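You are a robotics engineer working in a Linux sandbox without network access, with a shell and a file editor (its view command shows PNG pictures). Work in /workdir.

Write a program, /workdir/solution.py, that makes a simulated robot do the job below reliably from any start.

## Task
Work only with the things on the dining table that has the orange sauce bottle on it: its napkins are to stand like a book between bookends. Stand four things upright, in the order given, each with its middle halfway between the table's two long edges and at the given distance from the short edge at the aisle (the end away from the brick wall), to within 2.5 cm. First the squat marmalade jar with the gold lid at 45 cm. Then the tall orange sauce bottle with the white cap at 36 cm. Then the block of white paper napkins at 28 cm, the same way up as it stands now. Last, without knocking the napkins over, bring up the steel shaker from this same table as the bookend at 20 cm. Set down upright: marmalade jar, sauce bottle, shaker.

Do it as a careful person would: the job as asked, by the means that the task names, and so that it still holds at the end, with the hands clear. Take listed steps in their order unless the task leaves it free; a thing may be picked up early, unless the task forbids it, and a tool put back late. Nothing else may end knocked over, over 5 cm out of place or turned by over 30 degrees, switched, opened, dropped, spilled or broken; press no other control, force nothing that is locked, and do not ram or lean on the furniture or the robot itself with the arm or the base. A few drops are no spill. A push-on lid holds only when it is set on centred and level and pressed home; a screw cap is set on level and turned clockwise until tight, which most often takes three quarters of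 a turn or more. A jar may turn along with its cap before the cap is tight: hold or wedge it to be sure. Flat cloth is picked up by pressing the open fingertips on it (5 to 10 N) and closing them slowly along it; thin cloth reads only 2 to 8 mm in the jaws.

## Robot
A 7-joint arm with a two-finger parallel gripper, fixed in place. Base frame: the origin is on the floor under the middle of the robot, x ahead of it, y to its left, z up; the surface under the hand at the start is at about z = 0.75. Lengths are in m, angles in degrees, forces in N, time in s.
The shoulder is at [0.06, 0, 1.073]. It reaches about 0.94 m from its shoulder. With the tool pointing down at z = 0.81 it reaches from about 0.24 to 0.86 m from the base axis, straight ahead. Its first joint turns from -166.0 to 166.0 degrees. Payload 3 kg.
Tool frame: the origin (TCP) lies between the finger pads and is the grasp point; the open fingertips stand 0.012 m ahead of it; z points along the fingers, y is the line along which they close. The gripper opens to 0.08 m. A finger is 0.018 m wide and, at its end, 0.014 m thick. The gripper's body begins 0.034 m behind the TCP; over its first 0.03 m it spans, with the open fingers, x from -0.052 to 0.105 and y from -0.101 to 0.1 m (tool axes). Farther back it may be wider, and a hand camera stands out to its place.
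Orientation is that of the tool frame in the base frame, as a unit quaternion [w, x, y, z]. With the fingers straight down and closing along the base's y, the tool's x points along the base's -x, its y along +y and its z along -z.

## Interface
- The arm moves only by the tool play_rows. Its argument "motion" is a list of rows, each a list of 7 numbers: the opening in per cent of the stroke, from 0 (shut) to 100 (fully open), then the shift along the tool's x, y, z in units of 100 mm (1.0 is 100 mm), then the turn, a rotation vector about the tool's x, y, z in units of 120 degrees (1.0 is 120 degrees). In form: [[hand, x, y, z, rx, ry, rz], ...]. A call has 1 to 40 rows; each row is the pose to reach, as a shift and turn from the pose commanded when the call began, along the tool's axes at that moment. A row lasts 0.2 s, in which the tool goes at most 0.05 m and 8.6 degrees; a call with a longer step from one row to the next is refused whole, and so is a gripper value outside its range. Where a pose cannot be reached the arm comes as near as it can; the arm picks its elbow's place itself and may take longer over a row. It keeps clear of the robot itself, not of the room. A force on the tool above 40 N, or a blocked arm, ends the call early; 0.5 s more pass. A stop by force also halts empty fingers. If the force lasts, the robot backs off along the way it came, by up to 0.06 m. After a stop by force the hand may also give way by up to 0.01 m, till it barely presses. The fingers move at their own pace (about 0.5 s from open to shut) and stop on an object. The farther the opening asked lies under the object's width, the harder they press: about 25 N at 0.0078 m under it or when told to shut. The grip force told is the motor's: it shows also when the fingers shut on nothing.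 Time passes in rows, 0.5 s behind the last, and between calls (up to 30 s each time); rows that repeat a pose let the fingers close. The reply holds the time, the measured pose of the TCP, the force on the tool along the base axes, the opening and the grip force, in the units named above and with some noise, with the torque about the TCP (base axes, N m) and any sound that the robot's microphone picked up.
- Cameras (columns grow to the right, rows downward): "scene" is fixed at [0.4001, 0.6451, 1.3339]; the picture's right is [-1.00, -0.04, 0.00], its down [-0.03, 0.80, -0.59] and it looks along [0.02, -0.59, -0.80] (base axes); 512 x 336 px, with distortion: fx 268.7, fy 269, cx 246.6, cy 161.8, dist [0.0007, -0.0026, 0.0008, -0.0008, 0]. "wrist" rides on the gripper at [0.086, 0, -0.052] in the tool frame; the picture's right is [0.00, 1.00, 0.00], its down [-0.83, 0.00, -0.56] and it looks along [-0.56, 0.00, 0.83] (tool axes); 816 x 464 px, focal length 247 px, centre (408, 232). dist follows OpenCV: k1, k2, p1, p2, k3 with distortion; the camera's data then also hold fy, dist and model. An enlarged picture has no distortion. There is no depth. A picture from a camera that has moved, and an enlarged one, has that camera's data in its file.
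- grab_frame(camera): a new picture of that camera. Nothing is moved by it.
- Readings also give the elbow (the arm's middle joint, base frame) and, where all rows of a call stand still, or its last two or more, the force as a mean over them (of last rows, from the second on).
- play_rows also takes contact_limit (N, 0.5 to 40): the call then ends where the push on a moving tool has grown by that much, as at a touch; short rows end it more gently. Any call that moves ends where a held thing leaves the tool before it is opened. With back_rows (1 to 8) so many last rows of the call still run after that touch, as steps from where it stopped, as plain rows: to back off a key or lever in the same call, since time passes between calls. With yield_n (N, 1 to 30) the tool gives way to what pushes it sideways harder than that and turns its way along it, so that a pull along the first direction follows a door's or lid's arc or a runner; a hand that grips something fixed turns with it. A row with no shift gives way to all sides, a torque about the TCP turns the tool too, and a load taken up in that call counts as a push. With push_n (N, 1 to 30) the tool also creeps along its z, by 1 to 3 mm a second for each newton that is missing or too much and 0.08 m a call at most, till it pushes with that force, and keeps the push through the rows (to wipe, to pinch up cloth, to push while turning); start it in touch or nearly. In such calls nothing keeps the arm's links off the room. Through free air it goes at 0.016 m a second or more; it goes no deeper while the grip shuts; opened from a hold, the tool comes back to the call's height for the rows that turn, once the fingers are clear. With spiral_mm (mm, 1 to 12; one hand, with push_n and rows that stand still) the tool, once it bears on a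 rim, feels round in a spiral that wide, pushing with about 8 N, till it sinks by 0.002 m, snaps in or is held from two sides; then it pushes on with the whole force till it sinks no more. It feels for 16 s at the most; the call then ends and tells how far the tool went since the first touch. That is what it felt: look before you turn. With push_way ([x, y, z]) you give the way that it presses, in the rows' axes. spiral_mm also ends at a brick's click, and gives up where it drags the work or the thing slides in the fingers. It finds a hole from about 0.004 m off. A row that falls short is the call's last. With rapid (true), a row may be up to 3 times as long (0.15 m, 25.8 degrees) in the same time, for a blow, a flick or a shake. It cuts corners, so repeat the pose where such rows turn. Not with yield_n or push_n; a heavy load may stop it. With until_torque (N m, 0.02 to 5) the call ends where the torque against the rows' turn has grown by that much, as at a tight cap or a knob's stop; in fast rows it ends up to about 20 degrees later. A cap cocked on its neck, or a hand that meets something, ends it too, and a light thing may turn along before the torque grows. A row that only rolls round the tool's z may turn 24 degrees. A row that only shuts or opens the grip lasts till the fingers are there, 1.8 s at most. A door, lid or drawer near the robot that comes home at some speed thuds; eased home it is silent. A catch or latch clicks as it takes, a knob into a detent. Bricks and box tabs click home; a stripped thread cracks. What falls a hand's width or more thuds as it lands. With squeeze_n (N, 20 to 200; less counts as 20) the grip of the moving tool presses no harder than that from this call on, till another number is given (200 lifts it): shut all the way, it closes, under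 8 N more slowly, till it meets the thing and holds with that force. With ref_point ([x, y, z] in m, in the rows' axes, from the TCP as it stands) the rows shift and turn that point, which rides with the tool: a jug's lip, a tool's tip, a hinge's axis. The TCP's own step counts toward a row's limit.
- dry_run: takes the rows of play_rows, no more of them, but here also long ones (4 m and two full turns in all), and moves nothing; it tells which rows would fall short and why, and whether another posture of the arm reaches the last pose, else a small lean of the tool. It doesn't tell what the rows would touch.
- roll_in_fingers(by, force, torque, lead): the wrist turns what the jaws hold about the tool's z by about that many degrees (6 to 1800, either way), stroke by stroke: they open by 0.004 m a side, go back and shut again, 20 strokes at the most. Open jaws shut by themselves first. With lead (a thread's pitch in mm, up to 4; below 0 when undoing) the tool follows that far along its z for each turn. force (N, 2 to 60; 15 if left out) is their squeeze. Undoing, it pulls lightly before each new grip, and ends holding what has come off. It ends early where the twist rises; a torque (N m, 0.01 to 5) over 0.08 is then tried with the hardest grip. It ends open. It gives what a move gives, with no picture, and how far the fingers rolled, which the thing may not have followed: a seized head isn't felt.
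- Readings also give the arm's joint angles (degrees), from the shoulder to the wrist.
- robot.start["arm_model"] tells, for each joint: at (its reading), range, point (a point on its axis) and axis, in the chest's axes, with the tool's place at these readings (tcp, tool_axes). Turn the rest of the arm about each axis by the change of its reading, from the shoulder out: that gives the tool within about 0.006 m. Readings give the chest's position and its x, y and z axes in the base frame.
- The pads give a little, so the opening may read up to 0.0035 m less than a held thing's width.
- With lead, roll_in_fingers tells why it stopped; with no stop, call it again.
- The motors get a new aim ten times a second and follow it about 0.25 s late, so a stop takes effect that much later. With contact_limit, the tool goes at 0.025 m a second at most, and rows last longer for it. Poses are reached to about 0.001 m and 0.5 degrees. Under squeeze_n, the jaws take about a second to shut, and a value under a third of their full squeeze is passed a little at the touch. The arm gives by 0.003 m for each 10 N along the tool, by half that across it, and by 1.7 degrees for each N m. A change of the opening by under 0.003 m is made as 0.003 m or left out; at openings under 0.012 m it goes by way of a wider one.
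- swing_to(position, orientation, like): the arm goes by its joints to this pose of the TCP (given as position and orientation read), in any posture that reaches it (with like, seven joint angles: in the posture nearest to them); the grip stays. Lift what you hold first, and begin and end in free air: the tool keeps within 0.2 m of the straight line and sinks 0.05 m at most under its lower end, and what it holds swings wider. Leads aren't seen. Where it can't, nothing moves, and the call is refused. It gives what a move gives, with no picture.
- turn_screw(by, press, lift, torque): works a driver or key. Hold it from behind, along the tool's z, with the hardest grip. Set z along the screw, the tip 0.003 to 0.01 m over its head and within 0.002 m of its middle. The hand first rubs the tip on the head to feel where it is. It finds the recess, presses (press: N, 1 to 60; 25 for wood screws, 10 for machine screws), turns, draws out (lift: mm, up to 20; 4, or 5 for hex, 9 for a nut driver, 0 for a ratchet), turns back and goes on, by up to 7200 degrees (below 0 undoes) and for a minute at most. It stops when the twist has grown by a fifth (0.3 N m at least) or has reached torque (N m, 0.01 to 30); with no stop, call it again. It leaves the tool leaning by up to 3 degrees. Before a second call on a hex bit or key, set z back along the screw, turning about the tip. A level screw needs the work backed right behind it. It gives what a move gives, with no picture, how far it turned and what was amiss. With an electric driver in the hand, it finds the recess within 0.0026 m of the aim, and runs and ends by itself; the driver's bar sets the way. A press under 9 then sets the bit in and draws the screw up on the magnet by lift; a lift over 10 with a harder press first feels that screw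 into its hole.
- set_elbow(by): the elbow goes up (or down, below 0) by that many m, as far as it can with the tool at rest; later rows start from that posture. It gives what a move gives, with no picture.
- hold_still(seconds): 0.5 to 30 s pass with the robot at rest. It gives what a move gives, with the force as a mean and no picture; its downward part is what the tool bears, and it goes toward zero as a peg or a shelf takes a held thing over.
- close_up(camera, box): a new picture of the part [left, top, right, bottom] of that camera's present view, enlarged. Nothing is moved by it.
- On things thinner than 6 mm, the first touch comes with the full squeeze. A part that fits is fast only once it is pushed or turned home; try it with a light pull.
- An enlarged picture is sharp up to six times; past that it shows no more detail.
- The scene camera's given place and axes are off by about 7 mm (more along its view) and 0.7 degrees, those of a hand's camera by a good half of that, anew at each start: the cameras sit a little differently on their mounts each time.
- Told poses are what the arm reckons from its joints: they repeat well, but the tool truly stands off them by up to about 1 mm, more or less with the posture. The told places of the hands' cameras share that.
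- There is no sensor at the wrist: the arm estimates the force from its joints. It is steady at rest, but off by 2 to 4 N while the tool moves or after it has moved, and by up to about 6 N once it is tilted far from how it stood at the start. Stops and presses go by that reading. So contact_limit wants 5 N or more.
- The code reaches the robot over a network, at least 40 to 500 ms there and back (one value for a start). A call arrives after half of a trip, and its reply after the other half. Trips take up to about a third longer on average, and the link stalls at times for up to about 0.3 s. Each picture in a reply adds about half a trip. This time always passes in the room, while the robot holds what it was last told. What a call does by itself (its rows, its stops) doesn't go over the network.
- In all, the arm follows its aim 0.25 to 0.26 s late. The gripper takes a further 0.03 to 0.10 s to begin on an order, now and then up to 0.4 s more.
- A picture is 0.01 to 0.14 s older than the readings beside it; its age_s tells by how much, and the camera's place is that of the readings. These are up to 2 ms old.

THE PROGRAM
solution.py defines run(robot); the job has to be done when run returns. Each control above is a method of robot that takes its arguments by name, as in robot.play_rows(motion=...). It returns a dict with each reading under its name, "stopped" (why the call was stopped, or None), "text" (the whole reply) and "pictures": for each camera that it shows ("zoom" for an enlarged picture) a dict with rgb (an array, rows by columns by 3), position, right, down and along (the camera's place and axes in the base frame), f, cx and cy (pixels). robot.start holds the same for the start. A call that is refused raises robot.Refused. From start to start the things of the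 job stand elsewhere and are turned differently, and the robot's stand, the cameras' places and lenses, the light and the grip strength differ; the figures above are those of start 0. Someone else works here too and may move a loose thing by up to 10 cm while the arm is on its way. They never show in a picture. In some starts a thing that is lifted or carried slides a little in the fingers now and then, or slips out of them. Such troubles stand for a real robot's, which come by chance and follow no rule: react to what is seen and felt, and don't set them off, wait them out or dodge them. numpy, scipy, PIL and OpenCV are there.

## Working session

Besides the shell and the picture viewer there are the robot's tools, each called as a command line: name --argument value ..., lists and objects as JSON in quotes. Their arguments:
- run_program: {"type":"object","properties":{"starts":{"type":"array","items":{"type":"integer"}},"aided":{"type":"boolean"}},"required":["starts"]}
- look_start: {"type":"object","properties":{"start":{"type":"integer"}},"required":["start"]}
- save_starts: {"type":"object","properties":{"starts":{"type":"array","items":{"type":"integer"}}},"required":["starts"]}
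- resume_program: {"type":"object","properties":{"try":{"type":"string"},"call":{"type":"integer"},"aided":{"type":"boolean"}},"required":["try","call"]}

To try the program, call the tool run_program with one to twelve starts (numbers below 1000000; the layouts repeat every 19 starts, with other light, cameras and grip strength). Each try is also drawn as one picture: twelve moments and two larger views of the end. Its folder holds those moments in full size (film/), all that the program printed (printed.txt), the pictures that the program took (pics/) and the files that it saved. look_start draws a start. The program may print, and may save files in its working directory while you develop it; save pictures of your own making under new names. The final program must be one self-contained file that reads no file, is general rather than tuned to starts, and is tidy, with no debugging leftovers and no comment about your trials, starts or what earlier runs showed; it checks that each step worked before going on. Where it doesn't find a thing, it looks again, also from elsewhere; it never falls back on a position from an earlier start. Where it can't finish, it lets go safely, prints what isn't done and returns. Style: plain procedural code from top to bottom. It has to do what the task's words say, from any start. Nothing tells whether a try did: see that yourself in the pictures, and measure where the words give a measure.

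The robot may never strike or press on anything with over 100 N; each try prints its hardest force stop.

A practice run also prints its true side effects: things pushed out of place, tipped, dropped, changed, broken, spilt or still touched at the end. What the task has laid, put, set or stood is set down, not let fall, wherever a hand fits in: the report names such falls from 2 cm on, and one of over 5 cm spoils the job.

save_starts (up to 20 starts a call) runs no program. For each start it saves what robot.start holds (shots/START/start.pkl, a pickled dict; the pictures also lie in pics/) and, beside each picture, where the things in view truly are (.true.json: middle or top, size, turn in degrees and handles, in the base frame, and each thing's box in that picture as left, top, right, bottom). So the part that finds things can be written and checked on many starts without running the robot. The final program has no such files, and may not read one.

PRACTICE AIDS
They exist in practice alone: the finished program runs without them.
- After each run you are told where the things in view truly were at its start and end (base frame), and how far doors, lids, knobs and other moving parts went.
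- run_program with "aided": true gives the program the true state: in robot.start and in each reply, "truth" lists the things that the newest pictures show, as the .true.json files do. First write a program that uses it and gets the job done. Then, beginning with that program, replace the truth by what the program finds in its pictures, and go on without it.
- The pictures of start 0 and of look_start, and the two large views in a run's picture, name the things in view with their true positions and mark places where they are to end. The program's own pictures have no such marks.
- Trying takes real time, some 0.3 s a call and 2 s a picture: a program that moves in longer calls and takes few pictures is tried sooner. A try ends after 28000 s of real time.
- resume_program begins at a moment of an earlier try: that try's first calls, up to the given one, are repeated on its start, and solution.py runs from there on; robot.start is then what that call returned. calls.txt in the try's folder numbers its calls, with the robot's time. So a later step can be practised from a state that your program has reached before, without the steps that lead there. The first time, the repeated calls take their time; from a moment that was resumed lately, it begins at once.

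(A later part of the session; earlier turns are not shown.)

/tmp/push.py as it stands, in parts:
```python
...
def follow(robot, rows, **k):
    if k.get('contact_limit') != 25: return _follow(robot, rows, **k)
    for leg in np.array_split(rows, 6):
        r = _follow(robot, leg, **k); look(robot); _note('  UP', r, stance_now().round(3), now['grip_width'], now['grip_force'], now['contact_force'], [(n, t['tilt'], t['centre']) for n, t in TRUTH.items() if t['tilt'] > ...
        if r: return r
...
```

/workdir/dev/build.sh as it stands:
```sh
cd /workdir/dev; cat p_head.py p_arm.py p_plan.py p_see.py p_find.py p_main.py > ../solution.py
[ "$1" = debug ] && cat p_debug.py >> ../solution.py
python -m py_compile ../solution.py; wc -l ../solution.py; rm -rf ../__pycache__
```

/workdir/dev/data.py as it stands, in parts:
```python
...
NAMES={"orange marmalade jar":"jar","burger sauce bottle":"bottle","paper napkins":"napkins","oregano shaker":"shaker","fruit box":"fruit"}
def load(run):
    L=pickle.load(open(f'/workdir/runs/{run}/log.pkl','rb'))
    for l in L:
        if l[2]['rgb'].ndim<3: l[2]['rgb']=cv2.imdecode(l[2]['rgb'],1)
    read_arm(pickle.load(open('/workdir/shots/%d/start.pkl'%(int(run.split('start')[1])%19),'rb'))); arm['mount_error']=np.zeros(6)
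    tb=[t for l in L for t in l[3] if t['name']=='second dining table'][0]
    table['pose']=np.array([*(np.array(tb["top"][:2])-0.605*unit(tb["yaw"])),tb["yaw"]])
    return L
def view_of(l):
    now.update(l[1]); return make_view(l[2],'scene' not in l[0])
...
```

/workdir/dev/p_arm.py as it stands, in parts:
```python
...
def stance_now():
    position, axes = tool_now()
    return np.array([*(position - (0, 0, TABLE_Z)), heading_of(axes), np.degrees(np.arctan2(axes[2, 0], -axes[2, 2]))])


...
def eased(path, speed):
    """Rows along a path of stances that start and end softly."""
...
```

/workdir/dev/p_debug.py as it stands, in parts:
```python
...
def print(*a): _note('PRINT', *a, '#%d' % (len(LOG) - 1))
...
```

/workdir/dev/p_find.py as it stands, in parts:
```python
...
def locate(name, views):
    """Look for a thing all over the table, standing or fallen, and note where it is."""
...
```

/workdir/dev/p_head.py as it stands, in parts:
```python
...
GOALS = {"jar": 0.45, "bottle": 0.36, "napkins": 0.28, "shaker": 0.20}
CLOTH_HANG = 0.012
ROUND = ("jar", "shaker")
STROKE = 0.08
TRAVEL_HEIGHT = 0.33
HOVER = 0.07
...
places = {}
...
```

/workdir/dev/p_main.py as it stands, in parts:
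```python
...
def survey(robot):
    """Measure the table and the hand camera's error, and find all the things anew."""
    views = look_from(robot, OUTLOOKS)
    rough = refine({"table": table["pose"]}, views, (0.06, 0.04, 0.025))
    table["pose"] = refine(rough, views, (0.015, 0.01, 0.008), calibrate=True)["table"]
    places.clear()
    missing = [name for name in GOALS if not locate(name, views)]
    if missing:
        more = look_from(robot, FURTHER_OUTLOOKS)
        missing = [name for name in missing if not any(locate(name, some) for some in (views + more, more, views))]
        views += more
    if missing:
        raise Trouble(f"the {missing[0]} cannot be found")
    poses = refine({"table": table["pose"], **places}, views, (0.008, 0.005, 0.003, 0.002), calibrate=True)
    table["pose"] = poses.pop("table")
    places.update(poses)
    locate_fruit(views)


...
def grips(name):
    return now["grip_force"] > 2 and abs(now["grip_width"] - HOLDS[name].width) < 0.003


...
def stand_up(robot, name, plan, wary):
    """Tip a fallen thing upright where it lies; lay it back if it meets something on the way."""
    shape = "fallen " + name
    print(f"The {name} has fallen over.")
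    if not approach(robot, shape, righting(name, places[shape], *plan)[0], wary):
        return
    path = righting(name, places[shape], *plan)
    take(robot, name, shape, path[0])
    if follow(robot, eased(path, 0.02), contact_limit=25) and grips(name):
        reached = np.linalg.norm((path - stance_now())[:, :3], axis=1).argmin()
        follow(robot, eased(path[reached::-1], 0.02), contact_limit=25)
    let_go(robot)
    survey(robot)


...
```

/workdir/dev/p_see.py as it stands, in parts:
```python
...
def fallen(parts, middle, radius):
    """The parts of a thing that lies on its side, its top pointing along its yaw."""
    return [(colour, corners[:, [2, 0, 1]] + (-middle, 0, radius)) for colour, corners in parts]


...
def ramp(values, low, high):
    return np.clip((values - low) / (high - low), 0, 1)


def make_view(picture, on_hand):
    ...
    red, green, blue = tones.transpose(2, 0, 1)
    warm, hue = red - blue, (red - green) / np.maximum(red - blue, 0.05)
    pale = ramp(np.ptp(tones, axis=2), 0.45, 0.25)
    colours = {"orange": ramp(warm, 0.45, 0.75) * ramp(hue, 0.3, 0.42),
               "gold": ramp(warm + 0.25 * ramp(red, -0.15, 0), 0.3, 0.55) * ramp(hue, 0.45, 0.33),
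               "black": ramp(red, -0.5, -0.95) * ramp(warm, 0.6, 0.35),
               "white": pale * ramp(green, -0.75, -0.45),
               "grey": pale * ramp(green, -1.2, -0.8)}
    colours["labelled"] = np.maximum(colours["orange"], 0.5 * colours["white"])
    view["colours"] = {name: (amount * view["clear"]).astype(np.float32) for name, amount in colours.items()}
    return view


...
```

View /tmp/v.png

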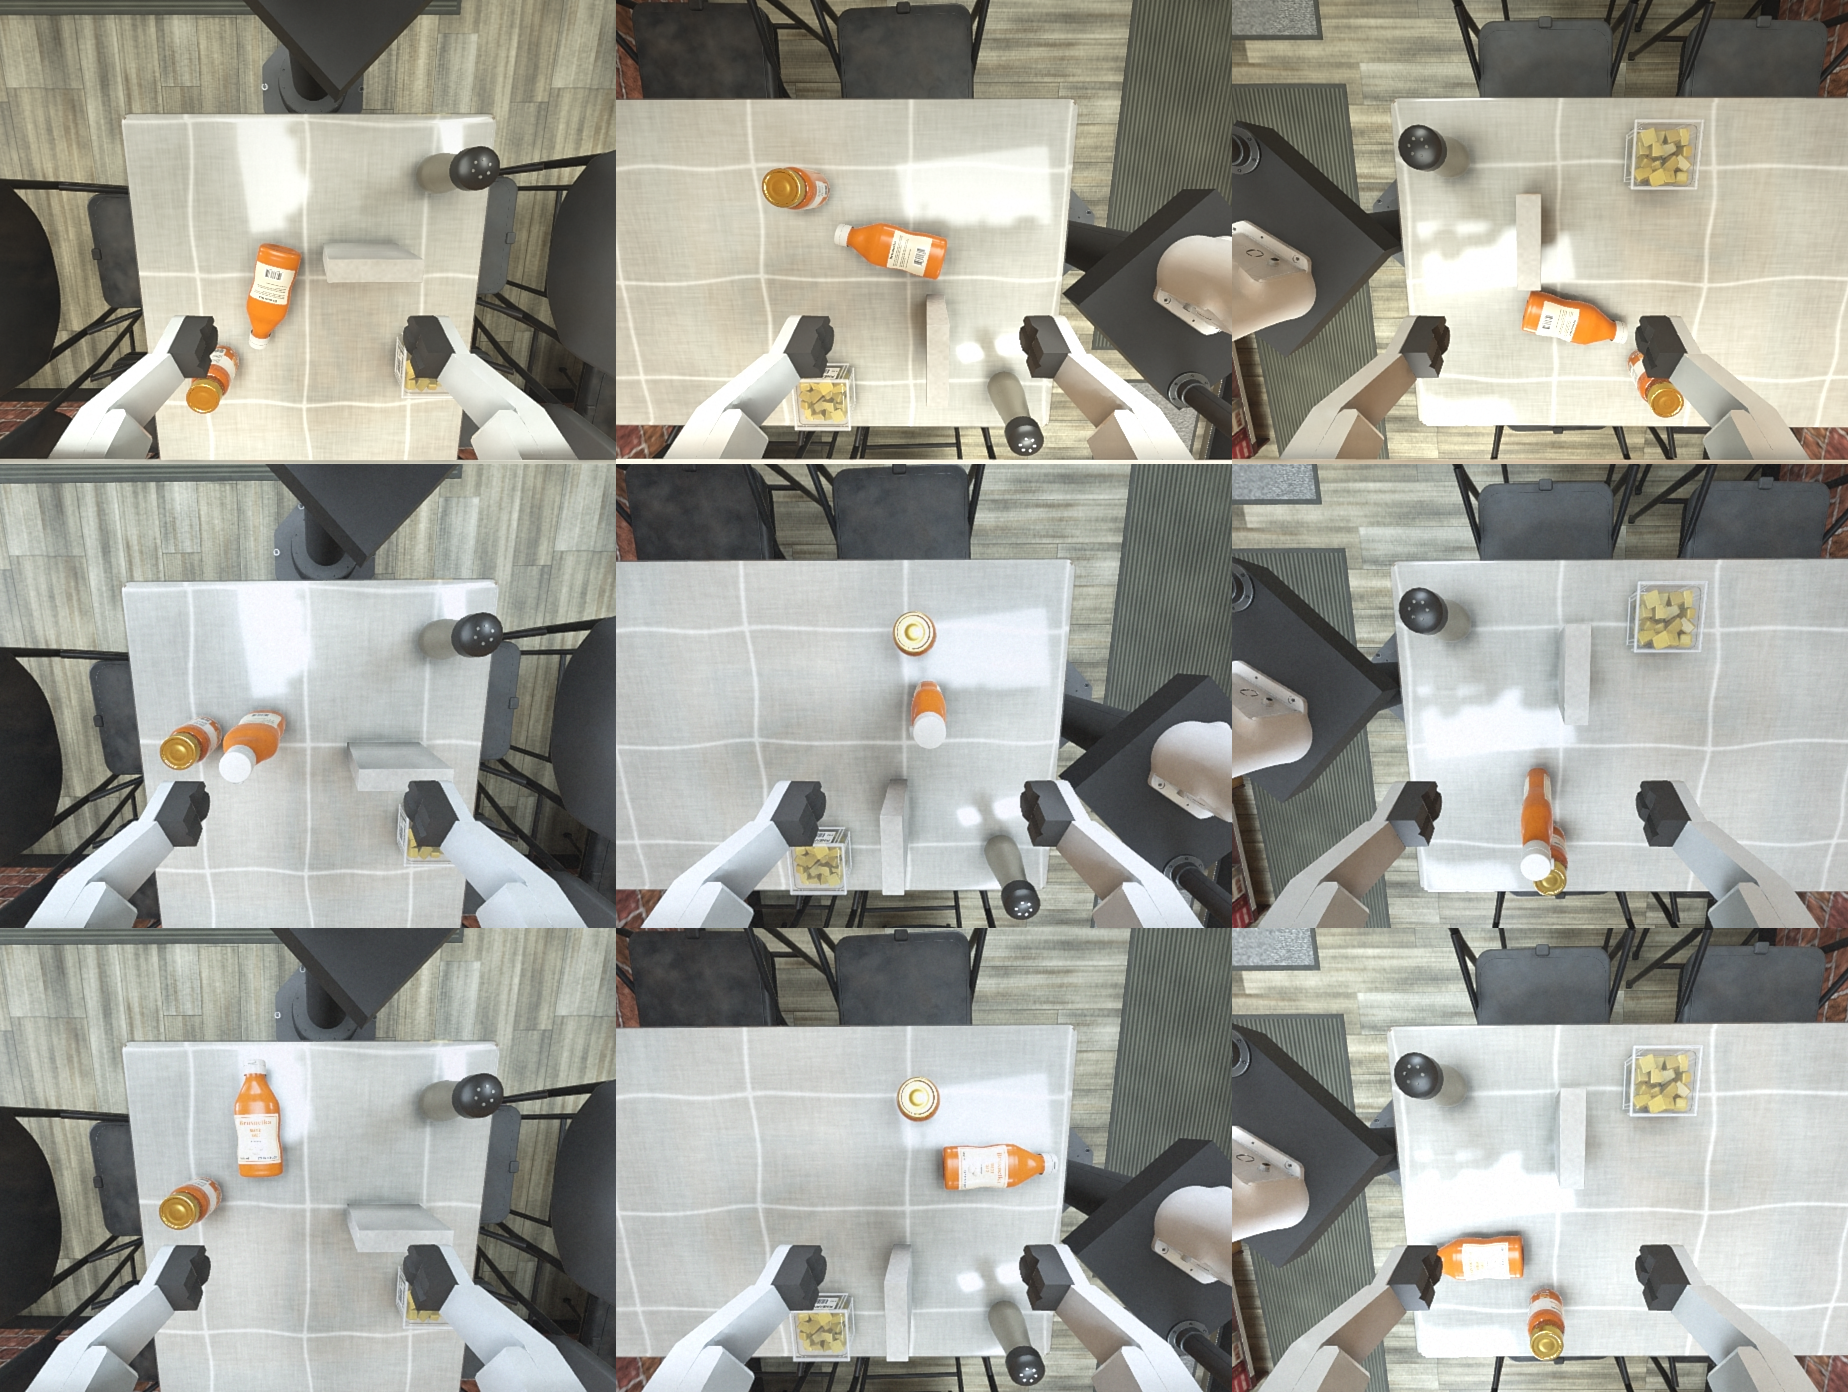

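```bash
cd /workdir && python - <<'E'
def sub(f,a,b):
    s=open(f).read(); assert s.count(a)==1,(f,a,s.count(a)); open(f,'w').write(s.replace(a,b))
sub('dev/p_see.py','''    """The parts of a thing that lies on its side, its top pointing along its yaw."""
    return [(colour, corners''','''    """The parts of a thing that lies on its side, showing its label, with its top pointing along its yaw."""
    return [(colour.replace("orange", "labelled"), corners''')
sub('dev/p_see.py','np.maximum(colours["orange"], 0.5 * colours["white"])','np.maximum(ramp(warm, 0.45, 0.75), 0.5 * colours["white"])')
sub('dev/p_main.py','missing = [name for name in GOALS if not locate(name, views)]','missing = [name for name in TALLEST_FIRST if not locate(name, views)]')
sub('dev/p_head.py','ROUND = ("jar", "shaker")\n','ROUND = ("jar", "shaker")\nTALLEST_FIRST = ("bottle", "shaker", "napkins", "jar")\n')
sub('dev/p_main.py','''    if follow(robot, eased(path, 0.02), contact_limit=25) and grips(name):
        reached = np.linalg.norm((path - stance_now())[:, :3], axis=1).argmin()
        follow(robot, eased(path[reached::-1], 0.02), contact_limit=25)
''','''    follow(robot, eased(path, 0.02), contact_limit=30)
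    reached = np.linalg.norm((path - stance_now())[:, :3], axis=1).argmin()
    if grips(name) and 0 < reached < len(path) - 3:
        follow(robot, eased(path[reached::-1], 0.02), contact_limit=30)
''')
E
cat > /tmp/t26.py <<'E'
exec(open('/workdir/dev/data.py').read())
exec(open('/workdir/dev/p_main.py').read())
from multiprocessing import Pool
_st=search_table
def one(arg):
    global look_from, search_table
    run,k=arg.split(':'); L=load(run); places.clear(); s=arg
    I=[i for i,l in enumerate(L) if 'look_from' in l[0]]
    idx=I[-3:] if k=='end' else list(range(int(k),int(k)+3))
    sc=[]
    def search_table(n,v):
        r=_st(n,v); sc.append('%s %.2f'%(n,r[1])); return r
    look_from=lambda robot,o:[view_of(L[i]) for i in idx]
    T={NAMES[t['name']]:t['centre'] for i in idx for t in L[i][3] if t['name'] in NAMES}
    try: survey(None)
    except Trouble as e: s+=str(e)
    return s+' | %s %s'%(', '.join(sc),[round(1000*np.linalg.norm(places[n][:2]-T[n.split()[-1]][:2])) for n in places])
cv2.setNumThreads(1)
for s in Pool(2).imap(one,sys.argv[1:]): print(s,flush=True)
E
OMP_NUM_THREADS=1 OPENBLAS_NUM_THREADS=1 python /tmp/t26.py 018_start12:6 018_start11:3 018_start11:9 010_start52:end 012_start52:end 008_start20:end 008_start33:end 008_start27:end 008_start19:3 008_start30:3 010_start49:3 010_start47:end 010_start50:end
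```

```text
018_start12:6 | bottle 0.29, fallen bottle 0.84, shaker 0.92, napkins 0.80, jar 0.87 [1, 1, 1, 1, 12]
018_start11:3 | bottle 0.87, shaker 0.91, napkins 0.85, jar 0.76 [0, 1, 1, 2, 12]
018_start11:9 | bottle 0.19, fallen bottle 0.81, shaker 0.91, napkins 0.84, jar 0.84 [1, 0, 1, 1, 8]
010_start52:end | bottle 0.81, shaker 0.39, fallen shaker 0.86, napkins 0.88, jar 0.87 [1, 1, 1, 1, 13]
012_start52:end | bottle 0.81, shaker 0.41, fallen shaker 0.87, napkins 0.89, jar 0.87 [0, 2, 0, 1, 11]
008_start20:end | bottle 0.80, shaker 0.90, napkins 0.83, jar 0.80 [0, 1, 0, 2, 9]
008_start33:end | bottle 0.85, shaker 0.90, napkins 0.87, jar 0.83 [0, 1, 0, 1, 8]
008_start27:end | bottle 0.84, shaker 0.90, napkins 0.83, jar 0.82 [1, 1, 2, 1, 12]
008_start19:3 | bottle 0.83, shaker 0.82, napkins 0.78, jar 0.90 [0, 2, 1, 2, 13]
008_start30:3 | bottle 0.87, shaker 0.91, napkins 0.85, jar 0.87 [0, 1, 1, 1, 8]
010_start49:3 | bottle 0.87, shaker 0.91, napkins 0.87, jar 0.89 [1, 1, 2, 1, 5]
010_start47:end | bottle 0.85, shaker 0.92, napkins 0.89, jar 0.86 [2, 1, 1, 1, 10]
010_start50:end | bottle 0.84, shaker 0.90, napkins 0.84, jar 0.80 [1, 1, 1, 1, 9]
```

```bash
cd /workdir && sh dev/build.sh debug
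```

```text
1041 ../solution.py
```

run_program --starts '[52,57,58,59,60,61,62,63,64,65,66,67]' --aided true

```text
start 52: the program ran to its end; ended at 295 s after 183 calls; force stops 0; side effects: none; picture: runs/019_start52/film.png
truly, at the start (base frame, m): orange marmalade jar middle [0.726, 0.288, 0.801], turned 53.0 degrees; second dining table top [0.771, 0.601, 0.75], turned 45.0 degrees; burger sauce bottle middle [0.55, 0.182, 0.848], turned 135.0 degrees; paper napkins middle [0.417, 0.394, 0.812], turned 135.0 degrees; oregano shaker middle [0.248, 0.417, 0.815], turned 45.0 degrees
truly, at the end (base frame, m): orange marmalade jar middle [0.651, 0.481, 0.801], turned 53.0 degrees; second dining table top [0.771, 0.601, 0.75], turned 45.0 degrees; burger sauce bottle middle [0.585, 0.413, 0.848], turned 137.0 degrees; paper napkins middle [0.532, 0.359, 0.812], turned 135.0 degrees; oregano shaker middle [0.475, 0.302, 0.815], turned 45.0 degrees; burger sauce bottle flip lid middle [0.585, 0.414, 0.95], turned to -0.0 degrees (shut 0.0, open 150.0); lid middle [0.651, 0.481, 0.849], turned 53.0 degrees; fruit box middle [0.516, 0.686, 0.78], turned 45.0 degrees
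truly, parts that move: burger sauce bottle flip lid turns from 0 (shut) to 150 (open) degrees: -0 at the start, -0 to 0.3 on the way, -0 at the end

start 57: the program ran to its end; ended at 242 s after 140 calls; force stops 0; side effects: none; picture: runs/019_start57/film.png
truly, at the start (base frame, m): orange marmalade jar middle [0.744, 0.317, 0.801], turned 17.0 degrees; second dining table top [0.806, 0.636, 0.75], turned 45.0 degrees; burger sauce bottle middle [0.506, 0.315, 0.848], turned 135.0 degrees; paper napkins middle [0.472, 0.479, 0.812], turned 135.0 degrees; oregano shaker middle [0.283, 0.452, 0.815], turned 45.0 degrees; burger sauce bottle flip lid middle [0.507, 0.316, 0.95], turned to -0.0 degrees (shut 0.0, open 150.0)
truly, at the end (base frame, m): orange marmalade jar middle [0.686, 0.515, 0.801], turned 17.0 degrees; second dining table top [0.806, 0.636, 0.75], turned 45.0 degrees; burger sauce bottle middle [0.623, 0.454, 0.848], turned 137.0 degrees; paper napkins middle [0.568, 0.395, 0.812], turned 135.0 degrees; oregano shaker middle [0.51, 0.34, 0.815], turned 45.0 degrees; burger sauce bottle flip lid middle [0.623, 0.454, 0.95], turned to -0.0 degrees (shut 0.0, open 150.0); lid middle [0.686, 0.515, 0.849], turned 17.0 degrees; fruit box middle [0.552, 0.721, 0.78], turned 45.0 degrees
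truly, parts that move: burger sauce bottle flip lid turns from 0 (shut) to 150 (open) degrees: -0 at the start, -0 to -0 on the way, -0 at the end

start 58: the program ran to its end; ended at 247 s after 152 calls; force stops 0; side effects: none; picture: runs/019_start58/film.png
truly, at the start (base frame, m): orange marmalade jar middle [0.693, 0.334, 0.801], turned -159.0 degrees; second dining table top [0.736, 0.636, 0.75], turned 45.0 degrees; burger sauce bottle middle [0.625, 0.239, 0.848], turned 135.0 degrees; paper napkins middle [0.368, 0.551, 0.812], turned 135.0 degrees; oregano shaker middle [0.212, 0.453, 0.815], turned 45.0 degrees; burger sauce bottle flip lid middle [0.625, 0.239, 0.95], turned to -0.0 degrees (shut 0.0, open 150.0); lid middle [0.693, 0.334, 0.849], turned -159.0 degrees
truly, at the end (base frame, m): orange marmalade jar middle [0.611, 0.516, 0.801], turned -160.0 degrees; second dining table top [0.736, 0.636, 0.75], turned 45.0 degrees; burger sauce bottle middle [0.551, 0.454, 0.848], turned 133.0 degrees; paper napkins middle [0.495, 0.394, 0.812], turned 136.0 degrees; oregano shaker middle [0.438, 0.339, 0.815], turned 45.0 degrees; burger sauce bottle flip lid middle [0.552, 0.454, 0.95], turned to -0.0 degrees (shut 0.0, open 150.0); lid middle [0.611, 0.516, 0.849], turned -160.0 degrees; fruit box middle [0.481, 0.721, 0.78], turned 45.0 degrees
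truly, parts that move: burger sauce bottle flip lid turns from 0 (shut) to 150 (open) degrees: -0 at the start, -0 to -0 on the way, -0 at the end

start 59: the program ran to its end; ended at 253 s after 143 calls; force stops 0; side effects: none; picture: runs/019_start59/film.png
truly, at the start (base frame, m): orange marmalade jar middle [0.603, 0.394, 0.801], turned 48.0 degrees; second dining table top [0.806, 0.636, 0.75], turned 45.0 degrees; burger sauce bottle middle [0.634, 0.197, 0.848], turned 135.0 degrees; paper napkins middle [0.486, 0.521, 0.812], turned 135.0 degrees; oregano shaker middle [0.283, 0.452, 0.815], turned 45.0 degrees
truly, at the end (base frame, m): orange marmalade jar middle [0.686, 0.517, 0.801], turned 78.0 degrees; second dining table top [0.806, 0.636, 0.75], turned 45.0 degrees; burger sauce bottle middle [0.621, 0.452, 0.848], turned 137.0 degrees; paper napkins middle [0.566, 0.395, 0.812], turned 135.0 degrees; oregano shaker middle [0.51, 0.339, 0.815], turned 45.0 degrees; burger sauce bottle flip lid middle [0.621, 0.452, 0.95], turned to -0.0 degrees (shut 0.0, open 150.0); lid middle [0.686, 0.517, 0.849], turned 78.0 degrees; fruit box middle [0.552, 0.721, 0.78], turned 45.0 degrees
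truly, parts that move: burger sauce bottle flip lid turns from 0 (shut) to 150 (open) degrees: -0 at the start, -0 to -0 on the way, -0 at the end

start 60: the program ran to its end; ended at 231 s after 137 calls; force stops 0; side effects: none; picture: runs/019_start60/film.png
truly, at the start (base frame, m): orange marmalade jar middle [0.574, 0.441, 0.801], turned 114.0 degrees; second dining table top [0.735, 0.636, 0.75], turned 45.0 degrees; burger sauce bottle middle [0.501, 0.173, 0.848], turned 135.0 degrees; paper napkins middle [0.424, 0.436, 0.812], turned 135.0 degrees; oregano shaker middle [0.212, 0.453, 0.815], turned 45.0 degrees; burger sauce bottle flip lid middle [0.502, 0.173, 0.95], turned to -0.0 degrees (shut 0.0, open 150.0)
truly, at the end (base frame, m): orange marmalade jar middle [0.614, 0.519, 0.801], turned 114.0 degrees; second dining table top [0.735, 0.636, 0.75], turned 45.0 degrees; burger sauce bottle middle [0.55, 0.455, 0.848], turned 134.0 degrees; paper napkins middle [0.494, 0.398, 0.812], turned 136.0 degrees; oregano shaker middle [0.436, 0.342, 0.815], turned 45.0 degrees; burger sauce bottle flip lid middle [0.55, 0.455, 0.95], turned to -0.0 degrees (shut 0.0, open 150.0); lid middle [0.614, 0.519, 0.849], turned 114.0 degrees; fruit box middle [0.481, 0.721, 0.78], turned 45.0 degrees
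truly, parts that move: burger sauce bottle flip lid turns from 0 (shut) to 150 (open) degrees: -0 at the start, -0 to -0 on the way, -0 at the end

start 61: the program ran to its end; ended at 268 s after 151 calls; force stops 0; side effects: none; picture: runs/019_start61/film.png
truly, at the start (base frame, m): orange marmalade jar middle [0.648, 0.393, 0.801], turned -45.0 degrees; second dining table top [0.771, 0.601, 0.75], turned 45.0 degrees; burger sauce bottle middle [0.482, 0.283, 0.848], turned 135.0 degrees; paper napkins middle [0.425, 0.426, 0.812], turned 135.0 degrees; oregano shaker middle [0.248, 0.417, 0.815], turned 45.0 degrees; burger sauce bottle flip lid middle [0.482, 0.284, 0.95], turned to -0.0 degrees (shut 0.0, open 150.0); lid middle [0.648, 0.393, 0.849], turned -45.0 degrees
truly, at the end (base frame, m): orange marmalade jar middle [0.649, 0.481, 0.801], turned -45.0 degrees; second dining table top [0.771, 0.601, 0.75], turned 45.0 degrees; burger sauce bottle middle [0.587, 0.416, 0.848], turned 137.0 degrees; paper napkins middle [0.531, 0.359, 0.812], turned 135.0 degrees; oregano shaker middle [0.475, 0.304, 0.815], turned 45.0 degrees; burger sauce bottle flip lid middle [0.587, 0.417, 0.95], turned to -0.0 degrees (shut 0.0, open 150.0); lid middle [0.649, 0.481, 0.849], turned -45.0 degrees; fruit box middle [0.516, 0.686, 0.78], turned 45.0 degrees
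truly, parts that move: burger sauce bottle flip lid turns from 0 (shut) to 150 (open) degrees: -0 at the start, -0 to -0 on the way, -0 at the end

start 62: the program ran to its end; ended at 253 s after 143 calls; force stops 0; side effects: none; picture: runs/019_start62/film.png
truly, at the start (base frame, m): orange marmalade jar middle [0.704, -0.169, 0.801], turned -13.0 degrees; second dining table top [1.02, -0.12, 0.75], turned 0.0 degrees; burger sauce bottle middle [0.561, -0.306, 0.848], turned 90.0 degrees; paper napkins middle [0.699, 0.017, 0.812], turned 90.0 degrees; oregano shaker middle [0.52, 0.12, 0.815], turned 0.0 degrees; burger sauce bottle flip lid middle [0.561, -0.306, 0.95], turned to -0.0 degrees (shut 0.0, open 150.0); lid middle [0.704, -0.169, 0.849], turned -13.0 degrees
truly, at the end (base frame, m): orange marmalade jar middle [0.848, -0.118, 0.801], turned -12.0 degrees; second dining table top [1.02, -0.12, 0.75], turned 0.0 degrees; burger sauce bottle middle [0.759, -0.12, 0.848], turned 91.0 degrees; paper napkins middle [0.679, -0.121, 0.812], turned 90.0 degrees; oregano shaker middle [0.599, -0.12, 0.815], turned 0.0 degrees; burger sauce bottle flip lid middle [0.76, -0.12, 0.95], turned to -0.0 degrees (shut 0.0, open 150.0); lid middle [0.848, -0.118, 0.849], turned -12.0 degrees; fruit box middle [0.9, 0.12, 0.78], turned 0.0 degrees
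truly, parts that move: burger sauce bottle flip lid turns from 0 (shut) to 150 (open) degrees: -0 at the start, -0 to -0 on the way, -0 at the end

start 63: the program ran to its end; ended at 259 s after 154 calls; force stops 0; side effects: none; picture: runs/019_start63/film.png
truly, at the start (base frame, m): orange marmalade jar middle [0.623, 0.337, 0.801], turned 22.0 degrees; second dining table top [0.7, 0.672, 0.75], turned 45.0 degrees; burger sauce bottle middle [0.372, 0.256, 0.848], turned 135.0 degrees; paper napkins middle [0.435, 0.374, 0.812], turned 135.0 degrees; oregano shaker middle [0.177, 0.488, 0.815], turned 45.0 degrees; burger sauce bottle flip lid middle [0.372, 0.256, 0.95], turned to -0.0 degrees (shut 0.0, open 150.0)
truly, at the end (base frame, m): orange marmalade jar middle [0.582, 0.55, 0.801], turned 22.0 degrees; second dining table top [0.7, 0.672, 0.75], turned 45.0 degrees; burger sauce bottle middle [0.516, 0.487, 0.848], turned 133.0 degrees; paper napkins middle [0.458, 0.431, 0.812], turned 135.0 degrees; oregano shaker middle [0.403, 0.374, 0.815], turned 45.0 degrees; burger sauce bottle flip lid middle [0.517, 0.487, 0.95], turned to -0.0 degrees (shut 0.0, open 150.0); lid middle [0.582, 0.55, 0.849], turned 22.0 degrees; fruit box middle [0.446, 0.757, 0.78], turned 45.0 degrees
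truly, parts that move: burger sauce bottle flip lid turns from 0 (shut) to 150 (open) degrees: -0 at the start, -0 to -0 on the way, -0 at the end

start 64: the program ran to its end; ended at 235 s after 143 calls; force stops 0; side effects: none; picture: runs/019_start64/film.png
truly, at the start (base frame, m): orange marmalade jar middle [0.621, 0.257, 0.801], turned -124.0 degrees; second dining table top [0.7, 0.601, 0.75], turned 45.0 degrees; burger sauce bottle middle [0.433, 0.26, 0.848], turned 135.0 degrees; paper napkins middle [0.388, 0.407, 0.812], turned 135.0 degrees; oregano shaker middle [0.177, 0.417, 0.815], turned 45.0 degrees; burger sauce bottle flip lid middle [0.433, 0.26, 0.95], turned to -0.0 degrees (shut 0.0, open 150.0)
truly, at the end (base frame, m): orange marmalade jar middle [0.579, 0.481, 0.801], turned -122.0 degrees; second dining table top [0.7, 0.601, 0.75], turned 45.0 degrees; burger sauce bottle middle [0.515, 0.418, 0.848], turned 138.0 degrees; paper napkins middle [0.459, 0.36, 0.812], turned 135.0 degrees; oregano shaker middle [0.402, 0.303, 0.815], turned 45.0 degrees; burger sauce bottle flip lid middle [0.515, 0.418, 0.95], turned to -0.0 degrees (shut 0.0, open 150.0); lid middle [0.579, 0.481, 0.849], turned -122.0 degrees; fruit box middle [0.445, 0.686, 0.78], turned 45.0 degrees
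truly, parts that move: burger sauce bottle flip lid turns from 0 (shut) to 150 (open) degrees: -0 at the start, -0 to -0 on the way, -0 at the end

start 65: the program ran to its end; ended at 285 s after 164 calls; force stops 0; side effects: none; picture: runs/019_start65/film.png
truly, at the start (base frame, m): orange marmalade jar middle [0.745, 0.385, 0.801], turned -42.0 degrees; second dining table top [0.771, 0.601, 0.75], turned 45.0 degrees; burger sauce bottle middle [0.558, 0.138, 0.848], turned 135.0 degrees; paper napkins middle [0.431, 0.4, 0.812], turned 135.0 degrees; oregano shaker middle [0.248, 0.417, 0.815], turned 45.0 degrees; burger sauce bottle flip lid middle [0.558, 0.138, 0.95], turned to -0.0 degrees (shut 0.0, open 150.0); lid middle [0.745, 0.385, 0.849], turned -42.0 degrees
truly, at the end (base frame, m): orange marmalade jar middle [0.649, 0.482, 0.801], turned -42.0 degrees; second dining table top [0.771, 0.601, 0.75], turned 45.0 degrees; burger sauce bottle middle [0.588, 0.419, 0.848], turned 137.0 degrees; paper napkins middle [0.53, 0.36, 0.812], turned 135.0 degrees; oregano shaker middle [0.475, 0.306, 0.815], turned 45.0 degrees; burger sauce bottle flip lid middle [0.588, 0.419, 0.95], turned to -0.0 degrees (shut 0.0, open 150.0); lid middle [0.649, 0.482, 0.849], turned -42.0 degrees; fruit box middle [0.516, 0.686, 0.78], turned 45.0 degrees
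truly, parts that move: burger sauce bottle flip lid turns from 0 (shut) to 150 (open) degrees: -0 at the start, -0 to -0 on the way, -0 at the end

start 66: the program ran to its end; ended at 300 s after 146 calls; force stops 0; side effects: none; picture: runs/019_start66/film.png
truly, at the start (base frame, m): orange marmalade jar middle [0.749, 0.351, 0.801], turned 40.0 degrees; second dining table top [0.771, 0.601, 0.75], turned 45.0 degrees; burger sauce bottle middle [0.537, 0.219, 0.848], turned 135.0 degrees; paper napkins middle [0.455, 0.405, 0.812], turned 135.0 degrees; oregano shaker middle [0.247, 0.417, 0.815], turned 45.0 degrees; burger sauce bottle flip lid middle [0.538, 0.219, 0.95], turned to -0.0 degrees (shut 0.0, open 150.0); lid middle [0.749, 0.351, 0.849], turned 40.0 degrees
truly, at the end (base frame, m): orange marmalade jar middle [0.653, 0.48, 0.801], turned 40.0 degrees; second dining table top [0.771, 0.601, 0.75], turned 45.0 degrees; burger sauce bottle middle [0.587, 0.415, 0.848], turned 139.0 degrees; paper napkins middle [0.532, 0.359, 0.812], turned 134.0 degrees; oregano shaker middle [0.474, 0.303, 0.815], turned 46.0 degrees; burger sauce bottle flip lid middle [0.587, 0.415, 0.95], turned to -0.0 degrees (shut 0.0, open 150.0); lid middle [0.653, 0.48, 0.849], turned 40.0 degrees; fruit box middle [0.516, 0.686, 0.78], turned 45.0 degrees
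truly, parts that move: burger sauce bottle flip lid turns from 0 (shut) to 150 (open) degrees: -0 at the start, -0 to -0 on the way, -0 at the end

start 67: the program ran to its end; ended at 264 s after 155 calls; force stops 0; side effects: none; picture: runs/019_start67/film.png
truly, at the start (base frame, m): orange marmalade jar middle [0.655, 0.365, 0.801], turned 163.0 degrees; second dining table top [0.771, 0.601, 0.75], turned 45.0 degrees; burger sauce bottle middle [0.604, 0.27, 0.848], turned 135.0 degrees; paper napkins middle [0.479, 0.505, 0.812], turned 135.0 degrees; oregano shaker middle [0.247, 0.417, 0.815], turned 45.0 degrees; burger sauce bottle flip lid middle [0.604, 0.27, 0.95], turned to -0.0 degrees (shut 0.0, open 150.0); lid middle [0.655, 0.365, 0.849], turned 163.0 degrees
truly, at the end (base frame, m): orange marmalade jar middle [0.651, 0.482, 0.801], turned 148.0 degrees; second dining table top [0.771, 0.601, 0.75], turned 45.0 degrees; burger sauce bottle middle [0.586, 0.417, 0.848], turned 135.0 degrees; paper napkins middle [0.53, 0.362, 0.812], turned -45.0 degrees; oregano shaker middle [0.473, 0.305, 0.815], turned 46.0 degrees; burger sauce bottle flip lid middle [0.586, 0.417, 0.95], turned to -0.0 degrees (shut 0.0, open 150.0); lid middle [0.651, 0.482, 0.849], turned 148.0 degrees; fruit box middle [0.516, 0.686, 0.78], turned 45.0 degrees
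truly, parts that move: burger sauce bottle flip lid turns from 0 (shut) to 150 (open) degrees: -0 at the start, -0 to -0 on the way, -0 at the end
```

```bash
cd /workdir && python dev/summ.py 019 | cut -c1-200
```

```text
52 L14 j +7 -0 t0/1 b +3 -1 t0/1 n +6 -2 t0/0 s +6 -2 t0/1  T295 M6 b:28/1
57 L0 j +7 -1 t0/1 b +9 +1 t0/1 n +8 -2 t0/0 s +8 +0 t0/1  T242 M4 
58 L1 j +4 +4 t0/1 b +7 +2 t0/1 n +5 -1 t0/1 s +6 +1 t0/0  T247 M6 shift:n41 shift:n40
59 L2 j +8 +1 t0/1 b +6 +1 t0/1 n +6 -1 t0/0 s +8 -1 t0/1  T253 M4 
60 L3 j +9 +3 t0/1 b +8 +3 t0/0 n +8 +2 t0/0 s +8 +4 t0/1  T231 M4 
61 L4 j +6 +1 t0/0 b +6 -1 t0/0 n +6 -1 t0/0 s +8 -1 t0/0  T268 M5 
62 L5 j +5 +2 t0/1 b +6 +0 t0/0 n +6 -1 t0/0 s +6 +0 t0/1  T252 M4 
63 L6 j +7 -3 t0/0 b +6 -1 t0/1 n +5 +1 t0/1 s +6 -1 t0/1  T258 M4 
64 L7 j +7 +1 t0/1 b +7 +1 t0/1 n +6 -0 t0/0 s +6 -0 t0/1  T235 M4 
65 L8 j +7 +2 t0/1 b +9 +1 t0/1 n +6 -0 t0/0 s +9 +1 t0/0  T285 M5 
66 L9 j +8 -2 t0/1 b +5 -1 t0/0 n +6 -2 t0/0 s +6 -1 t0/0  T300 M5 shift:s86
67 L10 j +8 +1 t0/1 b +6 +1 t0/0 n +7 +1 t0/0 s +7 +1 t0/0  T263 M4 
```

```bash
cd /workdir && grep -n "napkins" runs/019_start58/out.txt | grep -v " clr " | cut -c1-170; python dev/summ.py 019 | cut -c1-120 | head -3; wc -l dev/p_*.py
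```

```text
4:   20   search napkins 0.83 err [-2. -2.]
36:  131 MOVE napkins hd 270 tilt 40 [0.289 0.199] -> [ 0.268 -0.   ]
37:  136   near 33 napkins 0.69 err [-30.  29.]
38:  136   obs 33 c76 napkins shift 41 err [-30.  29.] [0.291 0.24 ]
39:  136 MOVE napkins hd 270 tilt 40 [0.291 0.24 ] -> [ 0.268 -0.   ]
40:  138   obs 34 c78 napkins shift 40 err [-1.  2.] [0.292 0.2  ]
41:  138 MOVE napkins hd 270 tilt 40 [0.292 0.2  ] -> [ 0.268 -0.   ]
42:  139   obs 35 c80 napkins shift 1 err [-1.  1.] [0.291 0.2  ]
43:  142   obs 36 c82 napkins shift 1 err [-1.  1.] [0.291 0.199]
54:  181   obs 47 c109 napkins shift 2 err [0. 1.] [ 0.269 -0.002]
73:  247   search napkins 0.84 err [-1. -0.]
78:  247 PRINT Done: napkins at 27.9 cm, 0.3 cm off the middle line. #65
52 L14 j +7 -0 t0/1 b +3 -1 t0/1 n +6 -2 t0/0 s +6 -2 t0/1  T295 M6 b:28/1
57 L0 j +7 -1 t0/1 b +9 +1 t0/1 n +8 -2 t0/0 s +8 +0 t0/1  T242 M4 
58 L1 j +4 +4 t0/1 b +7 +2 t0/1 n +5 -1 t0/1 s +6 +1 t0/0  T247 M6 shift:n41 shift:n40
   64 dev/p_aided.py
  127 dev/p_arm.py
   62 dev/p_debug.py
  194 dev/p_find.py
   80 dev/p_head.py
  241 dev/p_main.py
  185 dev/p_plan.py
  152 dev/p_see.py
 1105 total
```

```bash
cd /workdir; ls; ls dev; cat dev/build.sh; wc -l dev/p_*.py
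```

```text
dev
pics
runs
shots
solution.py
start0
build.sh
data.py
exp1.py
exp2.py
kin.py
lib0.py
mkresume.py
p_aided.py
p_arm.py
p_debug.py
p_find.py
p_head.py
p_main.py
p_plan.py
p_see.py
sc_a.png
sc_b.png
summ.py
v.png
v2.png
wr_a.png
wr_b.png
cd /workdir/dev; cat p_head.py p_arm.py p_plan.py p_see.py p_find.py p_main.py > ../solution.py
[ "$1" = debug ] && cat p_debug.py >> ../solution.py
python -m py_compile ../solution.py; wc -l ../solution.py; rm -rf ../__pycache__
   64 dev/p_aided.py
  127 dev/p_arm.py
   62 dev/p_debug.py
  194 dev/p_find.py
   80 dev/p_head.py
  241 dev/p_main.py
  185 dev/p_plan.py
  152 dev/p_see.py
 1105 total
```

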